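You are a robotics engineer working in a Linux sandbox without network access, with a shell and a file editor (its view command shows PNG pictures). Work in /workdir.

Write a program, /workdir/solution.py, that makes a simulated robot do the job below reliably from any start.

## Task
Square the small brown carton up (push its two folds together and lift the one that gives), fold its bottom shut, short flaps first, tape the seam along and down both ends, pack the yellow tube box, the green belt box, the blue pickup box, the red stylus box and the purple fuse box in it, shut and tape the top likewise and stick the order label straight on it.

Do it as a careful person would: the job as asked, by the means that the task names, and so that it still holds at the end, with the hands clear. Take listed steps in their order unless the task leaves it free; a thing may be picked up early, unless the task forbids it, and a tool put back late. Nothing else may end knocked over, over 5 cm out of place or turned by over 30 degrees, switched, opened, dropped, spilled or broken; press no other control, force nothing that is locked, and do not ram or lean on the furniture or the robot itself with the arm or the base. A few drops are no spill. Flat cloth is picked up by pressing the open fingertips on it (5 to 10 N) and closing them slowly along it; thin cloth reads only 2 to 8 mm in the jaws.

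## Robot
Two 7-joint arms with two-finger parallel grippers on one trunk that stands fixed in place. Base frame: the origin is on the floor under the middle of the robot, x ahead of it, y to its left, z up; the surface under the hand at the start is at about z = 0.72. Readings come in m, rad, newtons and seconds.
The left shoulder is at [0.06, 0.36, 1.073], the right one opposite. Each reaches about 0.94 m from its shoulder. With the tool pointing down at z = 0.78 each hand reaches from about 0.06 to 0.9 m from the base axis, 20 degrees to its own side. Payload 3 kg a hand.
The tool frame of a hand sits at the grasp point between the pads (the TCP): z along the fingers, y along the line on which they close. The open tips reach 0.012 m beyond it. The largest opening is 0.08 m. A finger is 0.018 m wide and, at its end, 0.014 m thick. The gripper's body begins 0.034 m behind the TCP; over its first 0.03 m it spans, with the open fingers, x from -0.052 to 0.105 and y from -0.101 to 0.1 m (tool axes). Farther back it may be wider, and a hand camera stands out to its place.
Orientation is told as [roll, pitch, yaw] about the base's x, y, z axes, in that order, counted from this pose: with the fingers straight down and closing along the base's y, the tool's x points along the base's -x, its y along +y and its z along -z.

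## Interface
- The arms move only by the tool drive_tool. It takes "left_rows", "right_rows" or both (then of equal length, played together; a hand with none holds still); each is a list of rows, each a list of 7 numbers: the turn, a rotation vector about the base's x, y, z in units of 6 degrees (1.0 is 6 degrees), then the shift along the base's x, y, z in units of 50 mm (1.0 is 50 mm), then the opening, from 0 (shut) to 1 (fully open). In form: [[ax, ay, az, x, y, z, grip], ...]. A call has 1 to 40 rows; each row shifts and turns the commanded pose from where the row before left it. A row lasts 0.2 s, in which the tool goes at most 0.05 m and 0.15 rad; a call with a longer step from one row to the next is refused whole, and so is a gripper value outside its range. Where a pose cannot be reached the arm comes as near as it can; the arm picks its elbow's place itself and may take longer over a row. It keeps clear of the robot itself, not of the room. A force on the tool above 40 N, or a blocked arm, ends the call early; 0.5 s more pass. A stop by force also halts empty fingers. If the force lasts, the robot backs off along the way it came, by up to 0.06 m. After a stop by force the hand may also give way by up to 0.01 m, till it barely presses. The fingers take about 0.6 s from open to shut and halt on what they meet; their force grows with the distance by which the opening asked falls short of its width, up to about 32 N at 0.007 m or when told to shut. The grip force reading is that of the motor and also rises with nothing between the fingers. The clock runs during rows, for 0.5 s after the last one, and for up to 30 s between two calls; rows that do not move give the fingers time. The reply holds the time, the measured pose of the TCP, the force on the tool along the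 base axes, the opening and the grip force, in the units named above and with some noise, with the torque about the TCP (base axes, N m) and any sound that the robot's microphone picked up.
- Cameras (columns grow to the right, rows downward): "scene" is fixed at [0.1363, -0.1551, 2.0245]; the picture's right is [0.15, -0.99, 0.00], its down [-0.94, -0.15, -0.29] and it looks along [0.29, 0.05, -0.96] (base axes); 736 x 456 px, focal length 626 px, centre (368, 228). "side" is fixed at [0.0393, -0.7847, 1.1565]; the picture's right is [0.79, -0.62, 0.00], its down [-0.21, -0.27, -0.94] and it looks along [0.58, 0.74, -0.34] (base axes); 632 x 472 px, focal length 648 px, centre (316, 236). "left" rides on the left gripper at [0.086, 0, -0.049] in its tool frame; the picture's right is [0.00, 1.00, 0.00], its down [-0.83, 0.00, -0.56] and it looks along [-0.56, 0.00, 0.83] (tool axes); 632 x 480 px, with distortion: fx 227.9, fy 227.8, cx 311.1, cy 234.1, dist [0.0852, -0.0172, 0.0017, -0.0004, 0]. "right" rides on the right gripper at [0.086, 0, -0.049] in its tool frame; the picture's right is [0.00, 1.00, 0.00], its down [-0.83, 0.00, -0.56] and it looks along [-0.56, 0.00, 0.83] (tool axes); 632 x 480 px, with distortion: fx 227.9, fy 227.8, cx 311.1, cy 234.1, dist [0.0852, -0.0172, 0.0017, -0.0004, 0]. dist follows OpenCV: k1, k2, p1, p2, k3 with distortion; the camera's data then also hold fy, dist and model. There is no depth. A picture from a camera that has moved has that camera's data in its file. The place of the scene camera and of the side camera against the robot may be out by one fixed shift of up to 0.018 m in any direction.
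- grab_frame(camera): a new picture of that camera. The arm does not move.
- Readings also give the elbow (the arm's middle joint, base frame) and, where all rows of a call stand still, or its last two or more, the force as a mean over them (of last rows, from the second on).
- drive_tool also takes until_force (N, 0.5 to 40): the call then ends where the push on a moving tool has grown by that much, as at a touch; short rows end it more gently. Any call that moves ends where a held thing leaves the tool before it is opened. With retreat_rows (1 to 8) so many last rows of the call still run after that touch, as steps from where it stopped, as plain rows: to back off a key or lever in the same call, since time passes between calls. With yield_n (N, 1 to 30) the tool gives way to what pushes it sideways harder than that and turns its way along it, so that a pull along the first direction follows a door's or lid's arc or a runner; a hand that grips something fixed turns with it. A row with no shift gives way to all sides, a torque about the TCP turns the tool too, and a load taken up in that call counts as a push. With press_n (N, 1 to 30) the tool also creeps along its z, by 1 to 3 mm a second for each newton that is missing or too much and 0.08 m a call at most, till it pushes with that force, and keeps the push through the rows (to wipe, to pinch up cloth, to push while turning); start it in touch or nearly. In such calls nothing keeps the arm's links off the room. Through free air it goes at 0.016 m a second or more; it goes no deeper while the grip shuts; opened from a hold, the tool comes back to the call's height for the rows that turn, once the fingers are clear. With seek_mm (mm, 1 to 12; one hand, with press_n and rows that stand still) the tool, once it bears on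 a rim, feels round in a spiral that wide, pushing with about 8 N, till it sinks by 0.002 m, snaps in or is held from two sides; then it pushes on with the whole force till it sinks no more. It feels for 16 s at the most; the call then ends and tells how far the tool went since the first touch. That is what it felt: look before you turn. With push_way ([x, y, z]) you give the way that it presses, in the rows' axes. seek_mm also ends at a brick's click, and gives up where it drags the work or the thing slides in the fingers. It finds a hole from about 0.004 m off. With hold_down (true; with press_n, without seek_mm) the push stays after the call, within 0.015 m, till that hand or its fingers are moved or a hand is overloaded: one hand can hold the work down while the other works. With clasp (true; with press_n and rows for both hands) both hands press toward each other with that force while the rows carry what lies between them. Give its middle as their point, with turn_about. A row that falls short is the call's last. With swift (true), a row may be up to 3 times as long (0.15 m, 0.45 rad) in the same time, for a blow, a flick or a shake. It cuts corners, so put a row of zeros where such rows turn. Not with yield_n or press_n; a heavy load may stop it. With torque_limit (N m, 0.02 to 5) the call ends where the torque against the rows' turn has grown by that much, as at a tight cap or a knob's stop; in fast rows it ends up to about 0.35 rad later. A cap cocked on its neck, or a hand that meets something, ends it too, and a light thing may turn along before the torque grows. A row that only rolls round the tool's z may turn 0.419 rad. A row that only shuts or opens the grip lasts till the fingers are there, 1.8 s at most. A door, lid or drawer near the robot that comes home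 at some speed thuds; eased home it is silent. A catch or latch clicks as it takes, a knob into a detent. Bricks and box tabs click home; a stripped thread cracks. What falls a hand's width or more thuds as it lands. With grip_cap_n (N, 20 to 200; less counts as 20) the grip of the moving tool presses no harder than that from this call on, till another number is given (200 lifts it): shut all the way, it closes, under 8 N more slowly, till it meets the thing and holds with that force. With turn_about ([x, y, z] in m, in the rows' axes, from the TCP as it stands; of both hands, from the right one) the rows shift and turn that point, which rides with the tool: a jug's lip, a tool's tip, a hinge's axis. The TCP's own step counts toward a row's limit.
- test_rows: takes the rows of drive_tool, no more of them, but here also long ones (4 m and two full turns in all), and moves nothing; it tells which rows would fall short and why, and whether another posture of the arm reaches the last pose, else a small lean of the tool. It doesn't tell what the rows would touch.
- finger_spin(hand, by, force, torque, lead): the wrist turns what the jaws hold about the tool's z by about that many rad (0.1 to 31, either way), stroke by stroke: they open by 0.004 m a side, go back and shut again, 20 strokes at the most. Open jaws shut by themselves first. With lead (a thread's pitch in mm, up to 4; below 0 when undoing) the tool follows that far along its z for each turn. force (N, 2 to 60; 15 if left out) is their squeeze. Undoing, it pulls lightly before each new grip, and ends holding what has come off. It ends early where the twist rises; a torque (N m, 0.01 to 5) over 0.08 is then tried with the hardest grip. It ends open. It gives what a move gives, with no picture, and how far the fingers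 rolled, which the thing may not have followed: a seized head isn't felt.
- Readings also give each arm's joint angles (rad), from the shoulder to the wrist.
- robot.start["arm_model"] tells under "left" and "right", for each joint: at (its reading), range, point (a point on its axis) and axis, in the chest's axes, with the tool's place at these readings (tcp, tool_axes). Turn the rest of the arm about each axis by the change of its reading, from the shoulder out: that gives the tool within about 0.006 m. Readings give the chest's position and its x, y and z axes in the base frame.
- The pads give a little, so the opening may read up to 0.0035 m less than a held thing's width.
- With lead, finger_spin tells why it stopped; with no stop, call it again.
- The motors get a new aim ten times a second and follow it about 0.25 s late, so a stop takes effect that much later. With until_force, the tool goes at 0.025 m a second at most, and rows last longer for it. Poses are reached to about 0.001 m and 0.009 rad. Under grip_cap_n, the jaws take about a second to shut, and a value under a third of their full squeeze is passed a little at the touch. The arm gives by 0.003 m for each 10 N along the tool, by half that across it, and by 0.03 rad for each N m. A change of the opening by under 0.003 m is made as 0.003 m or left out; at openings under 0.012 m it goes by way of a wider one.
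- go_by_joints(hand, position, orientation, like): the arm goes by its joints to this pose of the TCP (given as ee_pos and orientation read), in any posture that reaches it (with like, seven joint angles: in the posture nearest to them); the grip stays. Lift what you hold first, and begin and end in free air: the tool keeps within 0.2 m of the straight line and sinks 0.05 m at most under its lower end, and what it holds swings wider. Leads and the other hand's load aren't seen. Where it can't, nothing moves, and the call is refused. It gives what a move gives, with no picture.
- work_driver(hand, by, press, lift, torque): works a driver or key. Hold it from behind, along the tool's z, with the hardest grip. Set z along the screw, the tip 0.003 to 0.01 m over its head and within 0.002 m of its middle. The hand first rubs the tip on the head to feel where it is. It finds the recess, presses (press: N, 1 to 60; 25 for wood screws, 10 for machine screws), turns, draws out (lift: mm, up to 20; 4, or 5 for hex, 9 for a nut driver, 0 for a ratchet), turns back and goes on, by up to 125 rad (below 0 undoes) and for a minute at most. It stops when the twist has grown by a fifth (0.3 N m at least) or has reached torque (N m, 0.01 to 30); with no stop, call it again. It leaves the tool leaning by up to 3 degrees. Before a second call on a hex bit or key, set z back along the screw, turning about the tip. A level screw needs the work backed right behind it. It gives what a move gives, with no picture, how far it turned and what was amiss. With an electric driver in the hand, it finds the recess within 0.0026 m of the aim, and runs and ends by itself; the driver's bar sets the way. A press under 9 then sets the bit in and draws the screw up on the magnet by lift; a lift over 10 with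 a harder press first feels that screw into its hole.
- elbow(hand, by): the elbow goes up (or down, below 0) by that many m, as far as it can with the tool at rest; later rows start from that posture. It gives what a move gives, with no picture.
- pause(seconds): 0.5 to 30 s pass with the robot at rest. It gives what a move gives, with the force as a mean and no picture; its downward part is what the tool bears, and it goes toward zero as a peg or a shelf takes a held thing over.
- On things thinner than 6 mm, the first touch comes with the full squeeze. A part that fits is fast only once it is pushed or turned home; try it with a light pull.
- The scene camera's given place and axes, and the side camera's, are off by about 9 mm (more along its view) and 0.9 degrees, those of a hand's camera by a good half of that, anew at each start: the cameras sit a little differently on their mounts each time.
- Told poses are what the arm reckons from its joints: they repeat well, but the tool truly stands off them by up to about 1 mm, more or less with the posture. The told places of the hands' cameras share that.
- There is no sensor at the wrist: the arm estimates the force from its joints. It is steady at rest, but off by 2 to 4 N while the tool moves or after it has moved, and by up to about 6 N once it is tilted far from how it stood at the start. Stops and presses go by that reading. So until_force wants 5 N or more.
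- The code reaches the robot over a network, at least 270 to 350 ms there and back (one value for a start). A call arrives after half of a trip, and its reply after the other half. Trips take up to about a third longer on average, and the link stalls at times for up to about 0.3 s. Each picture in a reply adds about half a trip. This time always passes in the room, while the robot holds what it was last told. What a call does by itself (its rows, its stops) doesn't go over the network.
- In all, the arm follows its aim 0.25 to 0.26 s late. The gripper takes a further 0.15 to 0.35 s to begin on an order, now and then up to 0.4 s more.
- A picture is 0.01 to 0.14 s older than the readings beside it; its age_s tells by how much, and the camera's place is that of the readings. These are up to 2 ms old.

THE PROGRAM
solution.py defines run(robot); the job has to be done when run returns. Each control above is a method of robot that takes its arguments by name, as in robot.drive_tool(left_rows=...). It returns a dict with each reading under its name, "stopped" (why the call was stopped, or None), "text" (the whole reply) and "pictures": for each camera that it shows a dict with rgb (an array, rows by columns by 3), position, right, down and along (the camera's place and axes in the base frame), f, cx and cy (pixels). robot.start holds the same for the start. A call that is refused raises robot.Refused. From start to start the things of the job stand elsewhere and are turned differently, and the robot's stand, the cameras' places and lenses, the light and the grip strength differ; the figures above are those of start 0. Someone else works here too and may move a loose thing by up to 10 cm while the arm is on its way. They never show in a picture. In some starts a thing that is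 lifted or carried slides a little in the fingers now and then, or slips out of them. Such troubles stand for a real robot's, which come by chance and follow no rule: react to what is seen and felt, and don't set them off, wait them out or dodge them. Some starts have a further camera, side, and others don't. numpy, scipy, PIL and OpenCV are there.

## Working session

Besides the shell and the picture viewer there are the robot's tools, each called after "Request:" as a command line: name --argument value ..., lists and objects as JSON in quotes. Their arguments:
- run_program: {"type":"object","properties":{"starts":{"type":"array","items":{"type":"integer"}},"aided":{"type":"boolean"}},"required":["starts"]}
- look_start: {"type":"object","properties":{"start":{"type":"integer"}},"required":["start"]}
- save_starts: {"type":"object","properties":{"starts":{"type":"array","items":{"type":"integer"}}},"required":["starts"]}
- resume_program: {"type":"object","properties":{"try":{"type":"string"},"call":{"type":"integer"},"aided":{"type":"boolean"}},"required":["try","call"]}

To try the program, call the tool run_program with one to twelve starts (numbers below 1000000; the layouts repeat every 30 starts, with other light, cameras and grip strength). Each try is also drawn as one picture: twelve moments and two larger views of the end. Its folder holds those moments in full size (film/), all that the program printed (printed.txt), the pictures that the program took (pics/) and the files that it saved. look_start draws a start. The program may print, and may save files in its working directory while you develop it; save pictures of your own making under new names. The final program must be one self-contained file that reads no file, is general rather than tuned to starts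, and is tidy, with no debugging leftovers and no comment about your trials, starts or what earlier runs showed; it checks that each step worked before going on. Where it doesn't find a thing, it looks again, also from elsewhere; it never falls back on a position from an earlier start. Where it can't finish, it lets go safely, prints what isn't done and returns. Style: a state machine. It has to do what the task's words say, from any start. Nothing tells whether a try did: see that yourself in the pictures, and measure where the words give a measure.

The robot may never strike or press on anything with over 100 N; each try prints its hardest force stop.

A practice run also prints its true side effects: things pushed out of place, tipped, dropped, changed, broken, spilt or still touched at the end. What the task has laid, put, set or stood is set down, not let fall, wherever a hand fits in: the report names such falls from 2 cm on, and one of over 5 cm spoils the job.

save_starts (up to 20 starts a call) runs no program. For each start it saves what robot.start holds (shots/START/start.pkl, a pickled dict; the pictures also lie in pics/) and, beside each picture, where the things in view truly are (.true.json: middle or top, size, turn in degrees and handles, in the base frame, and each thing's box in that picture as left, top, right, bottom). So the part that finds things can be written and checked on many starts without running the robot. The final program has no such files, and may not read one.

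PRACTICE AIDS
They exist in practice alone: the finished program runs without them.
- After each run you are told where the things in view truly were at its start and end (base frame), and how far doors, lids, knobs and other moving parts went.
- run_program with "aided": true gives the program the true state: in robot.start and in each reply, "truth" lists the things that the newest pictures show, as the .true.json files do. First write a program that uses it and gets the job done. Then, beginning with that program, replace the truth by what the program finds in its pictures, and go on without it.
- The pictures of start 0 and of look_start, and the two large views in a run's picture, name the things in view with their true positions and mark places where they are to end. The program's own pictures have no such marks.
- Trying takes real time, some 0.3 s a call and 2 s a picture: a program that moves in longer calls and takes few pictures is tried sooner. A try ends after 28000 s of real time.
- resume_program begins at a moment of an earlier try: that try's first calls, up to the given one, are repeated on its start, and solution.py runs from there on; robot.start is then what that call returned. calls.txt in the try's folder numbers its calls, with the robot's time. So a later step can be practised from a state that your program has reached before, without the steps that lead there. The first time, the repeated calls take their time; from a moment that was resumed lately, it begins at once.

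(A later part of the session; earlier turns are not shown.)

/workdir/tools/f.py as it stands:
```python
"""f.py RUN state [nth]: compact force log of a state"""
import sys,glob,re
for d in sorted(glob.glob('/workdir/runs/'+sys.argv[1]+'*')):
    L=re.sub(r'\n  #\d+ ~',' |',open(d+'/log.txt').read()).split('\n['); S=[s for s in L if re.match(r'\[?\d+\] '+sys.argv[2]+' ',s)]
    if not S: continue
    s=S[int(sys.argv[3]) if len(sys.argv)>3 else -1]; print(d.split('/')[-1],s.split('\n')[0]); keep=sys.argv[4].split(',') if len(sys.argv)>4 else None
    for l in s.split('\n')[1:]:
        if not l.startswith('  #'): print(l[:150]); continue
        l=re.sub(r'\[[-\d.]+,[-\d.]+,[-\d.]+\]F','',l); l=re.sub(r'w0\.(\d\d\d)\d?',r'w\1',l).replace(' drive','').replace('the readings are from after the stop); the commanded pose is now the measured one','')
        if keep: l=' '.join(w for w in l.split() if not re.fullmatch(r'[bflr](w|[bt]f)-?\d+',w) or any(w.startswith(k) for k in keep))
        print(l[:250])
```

Request:
resume_program --try "053_start3" --call 56 --aided true

```text
start 3: the program ran to its end; ended at 179 s after 22 calls; force stops 0; side effects: sc carton back bottom is still touched; sc carton front bottom is still touched; sc gun is still touched; picture: runs/055_start3/film.png
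truly, at the start (base frame, m): small brown carton middle [0.435, 0.068, 0.732], turned -90.0 degrees; yellow tube box middle [0.585, 0.255, 0.747], turned -90.0 degrees; small brown carton inside top [0.398, 0.067, 0.801], turned -90.0 degrees; green belt box middle [0.505, 0.255, 0.741], turned -90.0 degrees; blue pickup box middle [0.366, 0.329, 0.747], turned 95.0 degrees; red stylus box middle [0.651, 0.192, 0.733], turned 96.0 degrees; purple fuse box middle [0.34, 0.255, 0.741], turned -90.0 degrees; order label middle [0.523, -0.258, 0.805], turned -90.0 degrees; small brown carton back wall middle [0.435, -0.067, 0.74], turned to 178.0 degrees (shut 90.0, open 0.0); small brown carton back bottom flap middle [0.357, -0.067, 0.74], turned to 0.0 degrees (shut 90.0, open 0.0); small brown carton back top flap middle [0.513, -0.067, 0.74], turned to 0.0 degrees (shut 90.0, open 0.0); packing job board middle [0.46, -0.05, 0.725], turned -90.0 degrees; small brown carton front bottom flap middle [0.357, 0.068, 0.732], turned to 0.0 degrees (shut 90.0, open 0.0); small brown carton left wall middle [0.435, 0.1, 0.738], turned to 2.0 degrees (shut 90.0, open 0.0); small brown carton left bottom flap middle [0.361, 0.1, 0.738], turned to 0.0 degrees (shut 90.0, open 0.0); small brown carton front top flap middle [0.513, 0.068, 0.732], turned to 0.0 degrees (shut 90.0, open 0.0)
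truly, at the end (base frame, m): small brown carton middle [0.432, -0.081, 0.841], turned 25.0 degrees; yellow tube box middle [0.585, 0.255, 0.747], turned -90.0 degrees; small brown carton inside top [0.403, -0.018, 0.879], turned 25.0 degrees; green belt box middle [0.505, 0.255, 0.741], turned -90.0 degrees; blue pickup box middle [0.366, 0.329, 0.747], turned 95.0 degrees; red stylus box middle [0.42, 0.26, 0.743], turned 90.0 degrees; purple fuse box middle [0.34, 0.255, 0.741], turned -90.0 degrees; order label middle [0.523, -0.258, 0.805], turned -90.0 degrees; small brown carton left bottom flap middle [0.345, -0.047, 0.881], turned to 90.0 degrees (shut 90.0, open 0.0); small brown carton front bottom flap middle [0.418, -0.049, 0.884], turned to 90.3 degrees (shut 90.0, open 0.0); red tape gun middle [0.486, 0.021, 1.044], turned 39.0 degrees; small brown carton left wall middle [0.313, -0.06, 0.841], turned to 87.2 degrees (shut 90.0, open 0.0); small brown carton back bottom flap middle [0.394, 0.016, 0.884], turned to 90.3 degrees (shut 90.0, open 0.0); small brown carton back wall middle [0.379, 0.047, 0.841], turned to 92.8 degrees (shut 90.0, open 0.0); small brown carton right bottom flap middle [0.466, 0.013, 0.881], turned to 90.0 degrees (shut 90.0, open 0.0); small brown carton left top flap middle [0.313, -0.06, 0.768], turned to 0.0 degrees (shut 90.0, open 0.0)
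truly, parts that move: small brown carton back wall turns from 90 (shut) to 0 (open) degrees: 178 at the start, 92.8 to 178 on the way, 92.8 at the end; small brown carton back bottom flap turns from 90 (shut) to 0 (open) degrees: 0 at the start, 0 to 90.3 on the way, 90.3 at the end; small brown carton back top flap turns from 90 (shut) to 0 (open) degrees: 0 at the start, 0 to 0 on the way, 0 at the end; small brown carton front bottom flap turns from 90 (shut) to 0 (open) degrees: 0 at the start, 0 to 90.3 on the way, 90.3 at the end; small brown carton left wall turns from 90 (shut) to 0 (open) degrees: 2 at the start, 2 to 87.2 on the way, 87.2 at the end; small brown carton left bottom flap turns from 90 (shut) to 0 (open) degrees: 0 at the start, 0 to 90 on the way, 90 at the end; small brown carton front top flap turns from 90 (shut) to 0 (open) degrees: 0 at the start, 0 to 0.9 on the way, 0.9 at the end; small brown carton right bottom flap turns from 90 (shut) to 0 (open) degrees: 89.7 at the start, 89.7 to 90 on the way, 90 at the end
```

```bash
cd /workdir; python3 tools/f.py 055 tape -1 zz | sed 's/,0.841\]//g; s/t90//g' | cut -c1-170
```

```text
055_start3 [0] tape x Carton(posture='inverted', x=np.float64(0.40600723839997754), y=np.float64(-0.016987547382275703), yaw=np.float64(115.0), skew=2.9000000000000057, f
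#57 t139 r[0,-1,1]w079 C[0.432,-0.081y25 | re[-0.4,-0.5,-0.2][0.1,0.2,-0.2]
#59 t144 r[0,2,3]w021 C[0.432,-0.081y25 | re[-0.8,0.1,0.0][0.2,-0.1,-0.1]
#60 t150 r[0,-4,-2]w021 C[0.432,-0.081y25 | re[0.6,-1.1,-0.2][0.1,0.1,-0.4] roller l-0.4 n-135.2 u41.9 gun[35,-17,16]
#61 t152 r[-1,-2,-4]w021 C[0.432,-0.081y25 | re[0.1,-0.4,0.2][0.4,-0.1,0.1] roller l0.2 n-125.5 u-64.0 gun[35,-17,16]
#62 t154 r[1,-2,-4]w021 C[0.433,-0.081y25 | re[1.0,-0.9,0.1][0.5,-0.3,0.1] roller l-0.5 n-115.0 u-64.4 gun[35,-17,16]
#63 t156 r[2,-1,-4]w021 C[0.432,-0.081y25 | re[1.2,-0.3,0.5][0.7,-0.8,0.1] roller l-0.1 n-115.0 u-64.5 gun[35,-17,16]
#64 t157 r[3,-1,-4]w021 C[0.432,-0.081y25 | re[1.6,-0.7,-0.1][0.8,-1.2,-0.1] roller l-0.3 n-114.4 u-65.6 gun[35,-18,16]
#65 t158 r[4,-1,-4]w021 C[0.432,-0.081y25 | re[2.2,-0.0,0.5][0.8,-1.4,-0.1] roller l-0.3 n-113.8 u-65.2 gun[35,-18,16]
#66 t160 r[4,-1,-4]w022 C[0.432,-0.081y25 | re[1.8,-0.2,-0.1][0.9,-1.5,-0.3] roller l-0.1 n-111.7 u-65.9 gun[35,-18,16]
#67 t161 r[5,-1,-2]w022 C[0.432,-0.081y25 | re[1.9,-0.7,0.3][0.9,-1.3,-0.3] roller l-0.5 n-109.1 u-65.3 gun[35,-19,16]
#68 t163 r[4,-1,-4]w022 C[0.432,-0.081y25 | re[2.2,-0.2,0.6][0.9,-1.3,-0.3] roller l-0.1 n-107.5 u-65.0 gun[34,-18,16]
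#69 t164 r[2,-1,-3]w022 C[0.432,-0.081y25 | re[1.5,-0.3,0.1][0.5,-0.6,0.1] roller l-0.3 n-107.4 u-53.6 gun[34,-18,15]
#70 t166 r[3,-1,-3]w022 C[0.432,-0.081y25 | re[1.1,-0.4,0.2][0.5,-0.6,0.1] roller l-0.4 n-107.2 u-43.6 gun[34,-19,15]
#71 t168 r[2,-1,-3]w022 C[0.432,-0.081y25 | re[1.2,-0.5,0.6][0.5,-0.5,0.1] roller l-0.4 n-107.7 u-23.0 gun[35,-18,16]
#72 t170 r[1,-2,-4]w022 C[0.432,-0.081y25 | re[1.1,-0.3,0.0][0.5,-0.2,0.2] roller l-0.0 n-108.0 u-2.3 gun[35,-19,16]
#73 t171 r[1,-2,-4]w022 C[0.432,-0.081y25 | re[0.1,-0.2,0.2][0.4,-0.2,0.1] roller l0.6 n-106.2 u6.9 gun[36,-17,15]
#74 t173 r[-1,-2,-2]w021 heard: rip C[0.432,-0.081y25 | re[0.6,-0.8,0.2][0.3,0.1,-0.2] roller l-0.0 n-100.4 u11.7 gun[35,-17,15]
#75 t175 r[0,-1,-2]w021 C[0.432,-0.081y25 | re[-0.0,-0.7,0.6][0.0,0.2,0.1] roller l-0.2 n-89.0 u11.7 gun[35,-17,15]
#76 t177 r[0,-3,2]w021 heard: rip C[0.432,-0.081y25 | re[-0.1,-0.3,0.7][0.2,-0.1,0.0] roller l0.2 n-50.4 u11.6 gun[35,-17,16]
END t=177
```

```bash
cd /workdir; ls; wc -l src/*.py; cat build.sh; cat src/00_head.py src/10_arms.py
```

```text
__pycache__
build.sh
dev
k
pics
runs
shots
solution.py
src
start0
tools
v
   91 src/00_head.py
  192 src/10_arms.py
  108 src/20_things.py
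    5 src/30_eyes.py
  111 src/40_grasps.py
  173 src/50_paths.py
  555 src/60_job.py
 1235 total
#!/bin/bash
# build.sh [dev hook files...] -> solution.py ; prog.py is always the plain program
cd /workdir; cat src/[0-6]*.py > dev/prog.py; cat dev/prog.py "$@" > solution.py; python3 -m py_compile solution.py
"""Erect, pack, tape and label a small carton with two arms.

The job is a state machine. After each action both hand cameras look at the carton, a model of it
is fitted to the pictures, and what is seen decides the next state. Lengths are in metres, angles
in degrees, and places in the robot's base frame unless told otherwise.
"""
import itertools
import math
from collections import Counter
from dataclasses import dataclass, replace

import cv2
import numpy as np
from scipy.spatial.transform import Rotation

HANDS = ("left", "right")
X, Y, Z = np.eye(3)
TABLE_TOP, BOARD_TOP = 0.72, 0.73


# ------------------------------------------------------------------------------------ geometry

def vec(*values):
    return np.array(values, float)


def unit(v):
    return v / np.linalg.norm(v)


def sincos(angle):
    return math.sin(math.radians(angle)), math.cos(math.radians(angle))


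def azimuth(angle):
    """The level unit vector at this angle from the base's x axis."""
    s, c = sincos(angle)
    return vec(c, s, 0)


def bearing(v):
    """The angle of a vector about the vertical."""
    return math.degrees(math.atan2(v[1], v[0]))


def wrap(angle, period=360):
    return (angle + period / 2) % period - period / 2


def turn(rotvec):
    """The matrix of a rotation vector in radians."""
    return cv2.Rodrigues(np.asarray(rotvec, float))[0]


def rot(axis, angle):
    return turn(unit(axis) * math.radians(angle))


def rotvec(R):
    return Rotation.from_matrix(R).as_rotvec()


def frame(z, x):
    """Right-handed axes with this z, and with x as near as can be to the one given."""
    z = unit(z)
    x = unit(x - z * (x @ z))
    return np.column_stack([x, np.cross(z, x), z])


CORNERS = np.array(list(itertools.product((-1, 1), repeat=3)), float)


@dataclass
class Block:
    """A cuboid, or just a frame: middle, axes (as columns) and edge lengths."""
    p: np.ndarray
    R: np.ndarray
    size: np.ndarray = None

    def point(self, x, y, z):
        return self.p + self.R @ vec(x, y, z)

    def corners(self):
        return self.p + (CORNERS * self.size / 2) @ self.R.T

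    def distance(self, points):
        """Distance of each point from the surface, negative inside."""
        d = np.abs((points - self.p) @ self.R) - self.size / 2
        return np.linalg.norm(np.maximum(d, 0), axis=-1) + np.minimum(d.max(axis=-1), 0)


# ---------------------------------------------------------------------------------------- arms

OPEN, SHUT = 0.08, 0.0
FAST, SLOW, GENTLE = 0.24, 0.1, 0.03    # tool speeds in m/s
FINGER_TIP = 0.012                      # beyond the grasp point
FINGER_EDGE = 0.009                     # half a finger's width
ROW_TIME, ROW_TURN, ROWS_PER_CALL = 0.2, 0.145, 40
PLAIN_POSTURE = [0.0, 0.0, 0.0, 2.2, 0.0, 0.9, 0.0]
ELBOW_AHEAD = [1.2, 0.6, 0.2, 2.1, -1.6, 1.3, 0.8]      # for the left hand pointing forward


class Trouble(Exception):
    """A step did not go as it should."""


class OutOfReach(Trouble):
    """An arm could not follow its path."""


@dataclass
class Pose:
    """An aim for one hand, the speed to it, and the time to stay there."""
    p: np.ndarray
    R: np.ndarray
    opening: float = None
    speed: float = FAST
    wait: float = 0.0

    def __add__(self, shift):
        return replace(self, p=self.p + shift)

    def __sub__(self, shift):
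        return replace(self, p=self.p - shift)

    def but(self, **changes):
        return replace(self, **changes)

    def back(self, distance):
        """The pose drawn back along the fingers."""
        return self - self.R[:, 2] * distance

    def at_height(self, z):
        return self + Z * (z - self.p[2])


def tip(point, R, opening=None, x=0.0, y=0.0, **how):
    """The pose that puts the spot (x, y) of the fingertips' plane on a point."""
    return Pose(point - R @ vec(x, y, FINGER_TIP), R, opening, **how)


def downward(camera_side, lean=0):
    """Axes of a hand that points down and leans toward the side on which its camera is."""
    s, c = sincos(lean)
    return frame(-Z * c - camera_side * s, camera_side)


def heading(hand, R):
    """The turn of a hand about the vertical, counted the way its wrist can go."""
    middle = -60 if hand == "left" else 60
    return middle + wrap(bearing(-R[:, 0]) - middle)


class Arms:
    """Drives the hands through lists of poses and keeps the latest readings."""

    def __init__(self, robot):
        self.robot = robot
        self.reading = dict(robot.start)
        self.aim = {}
        for hand in HANDS:
            squeezing = self.reading[hand + "_grasp_force"] > 5
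            self.aim[hand] = self.pose(hand).but(opening=SHUT if squeezing else self.width(hand))

    def pose(self, hand):
        R = Rotation.from_euler("xyz", self.reading[hand + "_orientation"]).as_matrix()
        return Pose(vec(*self.reading[hand + "_ee_pos"]), R @ downward(-X))

    def width(self, hand):
        return self.reading[hand + "_gripper_width"]

    def force(self, hand):
        return vec(*self.reading[hand + "_wrist_force"])

    def settle(self, *hands):
        """Count the next rows from the measured pose; only for hands that touch nothing."""
        for hand in hands:
            self.aim[hand] = self.pose(hand).but(opening=self.aim[hand].opening)

    def move(self, left=None, right=None, **options):
        """Play the paths side by side; None in a path keeps that hand where it is.

        Returns True if a touch asked for by until_force ended the move.
        """
        paths = {hand: path for hand, path in zip(HANDS, (left, right)) if path}
        rows, goal = self._rows(paths)
        for first in range(0, len(rows[next(iter(paths))]), ROWS_PER_CALL):
            last = first + ROWS_PER_CALL
            part = {hand + "_rows": rows[hand][first:last] for hand in paths}
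            reply = self._call(self.robot.drive_tool, **part, **options)
            missed = "out of reach" in reply["text"] and any(
                np.linalg.norm(self.aim[hand].p + np.sum(rows[hand][:last], axis=0)[3:6] * 0.05
                               - self.pose(hand).p) > 0.008 for hand in paths)
            if reply["stopped"] or missed:
                for hand in paths:
                    squeezing = self.reading[hand + "_grasp_force"] > 5
                    self.aim[hand].opening = SHUT if squeezing else self.width(hand)
                self.settle(*paths)
                if "until_force" in options and "as was asked" in str(reply["stopped"]):
                    return True
                raise Trouble(reply["stopped"]) if reply["stopped"] else OutOfReach(
                    "a pose was out of reach")
        self.aim.update(goal)
        return False

    def travel(self, left=None, right=None):
        """Take empty hands through free air, and leave their arms in a plain posture."""
        poses = {hand: pose for hand, pose in zip(HANDS, (left, right)) if pose}
        try:
            self.move(**{hand: [pose] for hand, pose in poses.items()})
        except OutOfReach:
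            pass
        for hand, pose in poses.items():
            joints = self.reading[hand + "_joint angles"]
            wound = abs(joints[2]) > 1.6 or abs(joints[4]) > 1.8 or joints[5] < 0.1
            if wound or np.linalg.norm(self.pose(hand).p - pose.p) > 0.01:
                self.unwind(hand, pose)
        self.settle(*poses)

    def reaches(self, hand, path):
        """Whether the hand can follow a path from where it is."""
        rows = self._rows({hand: path})[0][hand][:ROWS_PER_CALL]
        try:
            return "every row is in reach" in self.robot.test_rows(**{hand + "_rows": rows})["text"]
        except self.robot.Refused:
            return False

    def unwind(self, hand, pose, like=PLAIN_POSTURE):
        """Go through free air to a pose, with the joints as near as can be to given angles."""
        angles = Rotation.from_matrix(pose.R @ downward(-X).T).as_euler("xyz")
        self._call(self.robot.go_by_joints, hand=hand, position=pose.p.tolist(),
                   orientation=angles.tolist(), like=like)
        self.settle(hand)

    def _call(self, control, **arguments):
        try:
            reply = control(**arguments)
        except self.robot.Refused as refusal:
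            raise Trouble(f"a move was refused: {refusal}") from refusal
        self.reading.update(reply)
        return reply

    def _rows(self, paths):
        """The rows for some paths, and the aims at which they end."""
        now = {hand: self.aim[hand] for hand in paths}
        rows = {hand: [] for hand in paths}
        for goals in itertools.zip_longest(*paths.values()):
            legs = {hand: Leg(hand, now[hand], goal or now[hand].but(wait=0))
                    for hand, goal in zip(paths, goals)}
            count = max(leg.count for leg in legs.values())
            still = round(max(leg.goal.wait for leg in legs.values()) / ROW_TIME)
            for hand, leg in legs.items():
                rows[hand] += leg.rows(count, still)
                now[hand] = leg.goal.but(speed=FAST, wait=0)
        return rows, now


class Leg:
    """The straight way of one hand from a pose to the next."""

    def __init__(self, hand, start, goal):
        self.start = start
        self.goal = goal if goal.opening is not None else goal.but(opening=start.opening)
        self.shift = goal.p - start.p
        self.swing = np.zeros(3)
        if max(start.R[2, 2], goal.R[2, 2]) < -0.7:
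            swing = heading(hand, goal.R) - heading(hand, start.R)
            if abs(swing) > 120:        # the shortest turn may be one that the wrist cannot make
                self.swing = Z * math.radians(swing)
        self.rest = rotvec(turn(-self.swing) @ goal.R @ start.R.T)
        angle = np.linalg.norm(self.swing + self.rest)
        self.count = max(1, math.ceil(np.linalg.norm(self.shift) / (goal.speed * ROW_TIME) - 1e-6),
                         math.ceil(angle / ROW_TURN))

    def rows(self, count, still):
        grip = float(np.clip(self.goal.opening / OPEN, 0, 1))
        turned = [turn(self.swing * f) @ turn(self.rest * f) for f in np.linspace(0, 1, count + 1)]
        shift = (self.shift / count / 0.05).tolist()
        rows = [(np.degrees(rotvec(b @ a.T)) / 6).round(9).tolist() + shift + [grip]
                for a, b in zip(turned, turned[1:])]
        return rows + [[0.0] * 6 + [grip]] * still
```

```bash
cd /workdir; cat src/20_things.py src/30_eyes.py src/40_grasps.py src/50_paths.py
```

```text
# -------------------------------------------------------------------------------------- things

LENGTH, WIDTH, HEIGHT = 0.2, 0.135, 0.086   # of the carton, between its creases
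CARD, FLAP = 0.0035, 0.068
LONG_HINGE, SHORT_HINGE = 0.069, 0.102      # the flaps' hinges, from the carton's middle
SHORT_DROP = 0.004                          # the short flaps hinge lower than the long ones

# How the carton's own axes (across the seam, along it, toward the end in work) lie at yaw 0.
POSTURES = {"lying": rot(Y, -90), "inverted": np.eye(3), "on end": rot(X, -90),
            "upright": np.eye(3)}


@dataclass
class Carton:
    """The carton as last seen. Flat, it is a lying carton with a skew of nearly 90 degrees.

    The flaps are those of the end in work, in the order near, far, left, right: 0 is straight
    up, 90 shut and -90 spread outward.
    """
    posture: str
    x: float
    y: float
    yaw: float
    skew: float = 0.0
    flaps: tuple = (0.0, 0.0, 0.0, 0.0)

    @property
    def R(self):
        return rot(Z, self.yaw) @ POSTURES[self.posture]

    @property
    def middle(self):
        above_board = {"lying": CARD + WIDTH / 2 * sincos(self.skew)[1],
                       "inverted": FLAP + HEIGHT / 2 + 0.0005,
                       "on end": LENGTH / 2 + CARD + 0.0005,
                       "upright": HEIGHT / 2 + 0.002}[self.posture]
        return vec(self.x, self.y, BOARD_TOP + above_board)

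    @property
    def left(self):
        return azimuth(self.yaw + (90 if self.posture == "lying" else 0))

    @property
    def near(self):
        return np.cross(Z, self.left)

    @property
    def rim(self):
        """Height of the long flaps' hinges while the carton stands."""
        return self.middle[2] + HEIGHT / 2

    def point(self, left=0.0, near=0.0, up=0.0):
        """A point counted from the middle of the rim."""
        return vec(self.x, self.y, self.rim + up) + self.left * left + self.near * near

    def panels(self):
        """Walls and flaps, as blocks."""
        s, c = sincos(self.skew)
        slant, middle, R = vec(c, -s, 0), self.middle, self.R
        below = 0.0 if self.posture in ("lying", "inverted") else 90.0
        blocks = []
        for k, angle in enumerate(self.flaps):
            side = 1 - 2 * (k % 2)
            if k < 2:
                crease, outward = Y * LENGTH / 2, np.cross(Z, slant)
                span, half_height = WIDTH, HEIGHT / 2 - SHORT_DROP
            else:
                crease, outward, span, half_height = slant * WIDTH / 2, X, LENGTH, HEIGHT / 2
            outward = outward * side
            wall, along = crease * side + outward * CARD / 2, np.cross(Z, outward)
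            blocks.append(Block(middle + R @ wall, R @ frame(Z, along),
                                vec(span + CARD, CARD, 2 * half_height)))
            for end, bend in ((1, angle), (-1, below)):
                s, c = sincos(bend)
                way = Z * end * c - outward * s
                centre = wall + Z * end * half_height + way * FLAP / 2
                blocks.append(Block(middle + R @ centre, R @ frame(way, along),
                                    vec(span - CARD, CARD, FLAP)))
        return blocks


@dataclass
class Item:
    """A box to pack and its place in the carton."""
    size: tuple         # along the seam, across it and upward when packed
    near: float         # its middle, along the seam
    left: float         # and across it
    base: float = 0.0   # height of the box that it lies on


ITEMS = {
    "yellow tube box": Item((0.085, 0.034, 0.034), -0.050, 0.008),
    "green belt box": Item((0.075, 0.045, 0.022), -0.050, 0.008, base=0.034),
    "blue pickup box": Item((0.048, 0.048, 0.034), 0.057, 0.004),
    "red stylus box": Item((0.030, 0.036, 0.026), 0.012, -0.012),
    "purple fuse box": Item((0.055, 0.030, 0.022), 0.057, 0.004, base=0.034),
}
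BOARD_SIZE = vec(0.33, 0.78, BOARD_TOP - TABLE_TOP)


def furniture(board):
    """The fixed things that a hand has to keep off, given the frame of the board's top."""
    return [Block(board.point(0, 0, -0.005), board.R, BOARD_SIZE),
            Block(board.point(0.2, 0, -0.03), board.R, vec(0.84, 1.3, 0.04)),            # table
            Block(board.point(0.101, -0.208, 0.0375), board.R, vec(0.118, 0.12, 0.075)),  # feeder
            Block(board.point(0.275, 0, 0.121), board.R @ rot(Y, 35), vec(0.012, 0.42, 0.32))]


class Eyes:
    def __init__(self, robot):
        self.robot = robot


# -------------------------------------------------------------------------------------- grasps

LEFT_SHOULDER = vec(0.06, 0.36, 1.073)
SPARE_OPENING = 0.018


def surface_points(middle, size, spacing=0.012):
    """Points all over a block that lies along the axes."""
    grids = [np.linspace(-s / 2, s / 2, max(2, int(s / spacing) + 1)) for s in size]
    points = np.array(list(itertools.product(*grids)))
    return points[np.isclose(np.abs(points), np.divide(size, 2)).any(axis=1)] + middle


HAND_POINTS = np.vstack([
    surface_points((0, 0, -0.05), (0.042, 0.204, 0.032)),
    surface_points((0, 0, -0.1), (0.06, 0.204, 0.068), 0.02),
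    surface_points((-0.041, 0, -0.062), (0.022, 0.04, 0.048)),
    surface_points((0.093, 0, -0.06), (0.036, 0.036, 0.036)),
    surface_points((0, 0, -0.2), (0.1, 0.1, 0.14), 0.03)])
FINGER_POINTS = np.vstack([surface_points((0, 0.007, 0), (0.018, 0.014, 0.024), 0.007),
                           surface_points((0, 0.0135, -0.023), (0.018, 0.027, 0.022), 0.009)])


def clearance(pose, obstacles):
    """How far the hand stays from the obstacles, at a pose and on its way there and away."""
    finger = FINGER_POINTS + Y * pose.opening / 2
    points = np.vstack([HAND_POINTS, finger, finger * vec(1, -1, 1)]) @ pose.R.T
    places = (pose, pose.back(0.025), pose.back(0.06), pose + Z * 0.03)
    points = np.vstack([points + place.p for place in places])
    return min(block.distance(points).min() for block in obstacles)


def stretch(pose):
    """How far from the shoulder the left wrist has to be for a pose."""
    wrist = pose.back(0.207).p - LEFT_SHOULDER
    along = wrist @ pose.R[:, 2]
    return math.hypot(along, np.linalg.norm(wrist - along * pose.R[:, 2]) - 0.088)


def effort(pose, obstacles):
    """How awkward a pose is for the left hand, or None if it cannot be taken."""
    if max(stretch(pose), stretch(pose + Z * 0.1)) > 0.705:
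        return None
    twist = abs(heading("left", pose.R) + 60 - bearing(pose.p - LEFT_SHOULDER))
    room = clearance(pose, obstacles)
    if twist > 150 or room < 0.002:
        return None
    return twist / 180 + max(0, stretch(pose) - 0.66) * 20 + max(0, 0.008 - room) * 200


def topside(box):
    """The same box with its axes renamed so that z points upward."""
    up = int(np.argmax(np.abs(box.R[2])))
    order = [(up + 1) % 3, (up + 2) % 3, up]
    flip = np.sign(box.R[2, up])
    return Block(box.p, box.R[:, order] * vec(flip, 1, flip), box.size[order])


@dataclass
class Grip:
    """A way to hold a box, told in the box's own axes so that it holds wherever the box is."""
    quarter_turns: int
    depth: float
    offset: float = 0.0     # of the fingers from the box's middle, toward the camera
    pitch: float = 0.0
    roll: float = 0.0

    def width(self, box):
        return box.size[1 - self.quarter_turns % 2]

    def pose(self, box):
        R = box.R @ downward(azimuth(90 * self.quarter_turns))
        point = box.point(0, 0, box.size[2] / 2 - self.depth) + R[:, 0] * self.offset
        R = R @ rot(Y, self.pitch) @ rot(X, self.roll)
        return tip(point, R, self.width(box) + SPARE_OPENING)


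def packing_reach(item):
    """Where along the seam the hand goes for an item, clear of both standing short flaps."""
    return math.copysign(np.clip(abs(item.near), 0.017, 0.043), item.near)


def packing_grips(box, item):
    """The grips with which a box can go straight into its place."""
    if abs(box.size[2] - item.size[2]) > 0.002:
        return []
    depth = 0.012 if item.base else 0.007 + (item.size[2] - 0.026) / 2
    offset = abs(item.near) - abs(packing_reach(item))
    grips = [Grip(k, depth, offset) for k in range(4)]
    return [grip for grip in grips if abs(grip.width(box) - item.size[1]) < 0.002]


def moving_grips(box):
    """All grips with which a box can be put somewhere else."""
    grips = []
    for k, pitch, roll in itertools.product(range(4), (0, -18, 18, -35, 35), (0, -10, 10, -20, 20)):
        grip = Grip(k, 0.0, 0.0, pitch, roll)
        grip.depth = (0.008 if roll else 0.012) + grip.width(box) / 2 * abs(sincos(roll)[0])
        if grip.width(box) < OPEN - SPARE_OPENING:
            grips.append(grip)
    return grips


def ranked(grips, box, obstacles):
    """The grips that the left hand can take, the easiest first."""
    costs = [(effort(grip.pose(box), obstacles), grip) for grip in grips]
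    costs = [(cost + abs(grip.pitch) / 40 + abs(grip.roll) / 12, grip)
             for cost, grip in costs if cost is not None]
    return [grip for _, grip in sorted(costs, key=lambda pair: pair[0])]


# --------------------------------------------------------------------------------------- paths

def lookout(carton, side, distance=0.15):
    """The pose from which the hand on one side (1 left, -1 right) sees the whole carton."""
    point = carton.point(side * distance)
    point[2] = max(0.98, 2 * carton.middle[2] - BOARD_TOP + (0.135 if carton.posture == "inverted"
                                                             else 0.2))
    return Pose(point, downward(carton.left * side, 20 + (distance - 0.15) * 60), OPEN)


def carried(pose, start, end, R=np.eye(3), **how):
    """The pose of a hand that has taken a point of what it holds elsewhere and turned it by R."""
    return Pose(end + R @ (pose.p - start), R @ pose.R, **how)


def squaring_paths(carton):
    """Both hands push the folds together, the right one lifts its fold and bends it past square.

    Card springs back, so the fold is held well beyond the square for a while.
    """
    Q, begin = rot(Z, carton.yaw), max(2.0, 90 - carton.skew)
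    fold = vec(carton.x, carton.y, BOARD_TOP) - Q @ Y * (LENGTH + WIDTH * sincos(begin)[1]) / 2

    def squeeze(angle):
        return np.interp(angle, [5, 10, 20, 40, 70], [0.0105, 0.007, 0.004, 0.002, 0.001])

    def pusher(angle, push):
        lean = np.interp(angle, [18, 70], [0, 38])
        s, c = sincos(lean)
        y = LENGTH + WIDTH * sincos(angle)[1] + min(0.018 * c, 0.004 * c / max(s, 1e-6)) - push
        return tip(fold + Q @ vec(0, y, 0.002), Q @ downward(-Y, -lean), SHUT, x=-FINGER_EDGE)

    def pad(y, z, roll):
        R = Q @ rot(X, roll) @ downward(-X)
        return tip(fold + Q @ vec(-0.015, y, CARD + z), R, OPEN, y=-OPEN / 2)

    def lifter(angle, push):
        y = push - np.interp(angle, [2, 70], [0, 0.002])
        return pad(y, WIDTH * sincos(angle)[0] - 0.0017, 12)

    def bender(angle, up):
        s, c = sincos(angle)
        return pad(WIDTH * (sincos(max(73, begin + 3))[1] - c), WIDTH * s + up, 3)

    left, right = ([pose + Z * 0.1, pose + Z * 0.012, pose.but(speed=0.02)]
                   for pose in (pusher(begin, -0.005), lifter(begin, -0.005)))
    for angle in [begin] + [a for a in (5, 8, 12, 16, 20, 30, 40, 50, 60, 70) if a > begin]:
        speed = GENTLE if angle <= max(20, begin) else 0.06
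        left.append(pusher(angle, squeeze(angle)).but(speed=speed, wait=0.4 * (angle == begin)))
        right.append(lifter(angle, squeeze(angle)).but(speed=speed))
    last, first = left[-1].but(wait=0, speed=FAST), max(76, begin + 6)
    left += [last + Q @ vec(0, y, z) for y, z in ((0.005, 0), (0.014, 0.01), (0.03, 0.04),
                                                  (0.06, 0.09), (0.08, 0.16))]
    right += [bender(first, -0.005).but(speed=0.015, wait=0.4),
              bender(first + 4, -0.0055).but(speed=GENTLE), bender(92, -0.006).but(speed=0.06)]
    right += [bender(angle, up).but(speed=SLOW, wait=4.0 * (angle == 135)) for angle, up in (
        (102, -0.005), (112, -0.004), (124, -0.003), (135, -0.002), (125, 0.002), (110, 0.004),
        (100, 0.008), (90, 0.02), (85, 0.05))]
    return left, right


def short_flap_path(carton, side, end, peak, hold):
    """Fingertips drag a short flap (end 1 near, -1 far) inward by its edge and on past level."""
    along = azimuth(carton.yaw - carton.skew) * side
    inward = -end * side * np.cross(Z, along)
    hinge = carton.point(0, end * SHORT_HINGE, -SHORT_DROP) + along * 0.03
    begin = carton.flaps[(1 - end) // 2]

    def at(reach, up, **how):
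        return tip(hinge + inward * reach + Z * up, downward(along, -12), SHUT, **how)

    def arc(angle, **how):
        s, c = sincos(angle)
        if angle > 90:
            return at(0.048 * s + 0.014, 0.048 * c + 0.002, **how)
        press = np.interp(angle, [40, 70], [0.003, 0])
        return at(FLAP * s - 0.006, FLAP * c + 0.002 - press, **how)

    path = [arc(begin) + Z * 0.04, arc(begin) + Z * 0.011, arc(begin, speed=GENTLE)]
    path += [arc(angle, speed=0.09) for angle in range(-15, 106, 15) if begin + 5 < angle < peak]
    return path + [arc(peak, speed=0.09, wait=hold), arc(100, speed=SLOW), arc(90, speed=SLOW),
                   at(0.058, 0.03, speed=0.15), at(0.058, 0.105)]


def long_flap_push(carton, side, angle, near, radius=0.056, gap=0.0, speed=SLOW, lean=None):
    """The pose in which a hand leans on the outside of a long flap that stands at this angle."""
    outward, (s, c) = carton.left * side, sincos(angle)
    lean = lean or np.interp(angle, [0, 45], [35, 42])
    way, normal, R = Z * c - outward * s, outward * c + Z * s, downward(outward, lean)
    hinge = carton.point(side * LONG_HINGE, near)
    if angle < -lean:       # the flap's edge rests on the side of the fingers
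        point = hinge + way * FLAP + normal * 0.002 + outward * gap + R[:, 2] * (FLAP - radius)
        return tip(point, R, 0.028, x=-FINGER_EDGE, speed=speed)
    edge = -FINGER_EDGE if angle < 90 - lean else FINGER_EDGE
    return tip(hinge + way * radius + normal * (0.002 + gap), R, 0.028, x=edge, speed=speed)


def sweeping_path(carton, side, end, near):
    """A hand comes in behind a long flap and sweeps it up to an angle; near(angle) tells where."""
    begin = max(-100, carton.flaps[2 + (1 - side) // 2] - 22)
    start = long_flap_push(carton, side, begin, near(begin), gap=0.012 if begin < -50 else 0.004)
    angles = [a for a in (-100, -85, -70, -55, -36, -20, 0, 20, 40) if begin <= a < end] + [end]
    return ([(start + carton.left * side * 0.03 + Z * 0.1).but(speed=FAST),
             (start + carton.left * side * 0.015 + Z * 0.04).but(speed=0.15), start.but(speed=0.08)]
            + [long_flap_push(carton, side, angle, near(angle)) for angle in angles])


def long_flap_drag(carton, side, angle, down=0.0, speed=0.07):
    """Fingertips on the edge of a long flap: dragging it so does not topple an empty carton."""
    s, c = sincos(angle)
    inward = -carton.left * side
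    down += np.interp(angle, [0, 20, 45, 70], [0.0055, 0.005, 0.003, 0])
    hinge = carton.point(side * LONG_HINGE, 0.075 if side > 0 else -0.045, -down)
    if side > 0:
        point = hinge + inward * 0.069 * s + Z * (0.069 * c + 0.002 * s)
        return tip(point, downward(carton.near, 10), SHUT, x=FINGER_EDGE, speed=speed)
    R = downward(-inward, np.interp(angle, [0, 45], [22, 42]))
    if angle < 48:
        return tip(hinge + 0.069 * (inward * s + Z * c), R, SHUT, x=-0.002, speed=speed)
    point = hinge + 0.058 * (inward * s + Z * c) + 0.002 * (Z * s - inward * c)
    return tip(point, R, SHUT, x=FINGER_EDGE, speed=speed)


def dragging_path(carton, side, end):
    """A hand comes down on the edge of a long flap and drags it inward to an angle."""
    begin = min(45, carton.flaps[2 + (1 - side) // 2])
    start = long_flap_drag(carton, side, begin, speed=GENTLE)
    return ([(start + carton.left * side * 0.03 + Z * 0.06).but(speed=FAST),
             (start + Z * 0.03).but(speed=0.15), (start + Z * 0.014).but(speed=0.08),
             start.but(wait=0.2)]
            + [long_flap_drag(carton, side, angle) for angle in (8, 15, 30, 45, 60, 75, 90)
               if begin < angle <= end])


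def seam_pin(carton, angle, up=0.0, **how):
    """The left hand with one finger on the left long flap; at 90 degrees it pins both flaps."""
    s, c = sincos(angle)
    opening = np.interp(angle, [0, 60], [OPEN, 0.048])
    point = carton.point(LONG_HINGE - 0.045 * s + 0.002 * c - opening / 2, 0.078,
                         0.045 * c + 0.002 * s + up)
    return tip(point, downward(carton.near, 10), opening, x=FINGER_EDGE, **how)


def spreading_path(carton, side):
    """A hand reaches into the carton and bends a long flap far outward, so that it stays level."""
    outward = carton.left * side

    def at(angle, gap=0.0, up=0.0, **how):
        s, c = sincos(angle)
        lean = np.interp(angle, [10, 70], [25, 10])
        radius = np.interp(angle, [0, 45], [0.053, 0.045])
        point = (carton.point(side * LONG_HINGE, 0.02, up) + radius * (outward * s + Z * c)
                 + (0.002 + gap) * (Z * s - outward * c))
        edge = FINGER_EDGE if angle < 90 + lean else -FINGER_EDGE
        return tip(point, downward(outward, lean), SHUT, x=edge, **how)

    begin = min(0, -carton.flaps[2 + (1 - side) // 2])
    return ([at(0, -0.06, 0.1), at(begin, 0.016, 0.05), at(begin, 0.016, speed=SLOW)]
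            + [at(angle, speed=0.09) for angle in (begin, 15, 30, 45, 60, 80, 99, 101, 120, 135)]
            + [at(147, speed=0.09, wait=4.0), at(120, speed=0.15), at(101, speed=0.15),
               at(99, 0.01, speed=0.15), at(99, 0.04, speed=0.15), at(99, 0.04, 0.1)])


ROLLER = vec(0.179, 0.0345, 0.015)      # the axle of the gun's roller, in the tool's axes


def gun_pose(carton, near, up, slope, speed=0.05, wait=0.0):
    """The right hand with the gun's roller at a place over the seam and its handle at a slope."""
    s, c = sincos(slope)
    R = frame(carton.left, -(carton.near * c + Z * s))
    return Pose(carton.point(0, near, up + 0.002) - R @ ROLLER, R, None, speed, wait)
```

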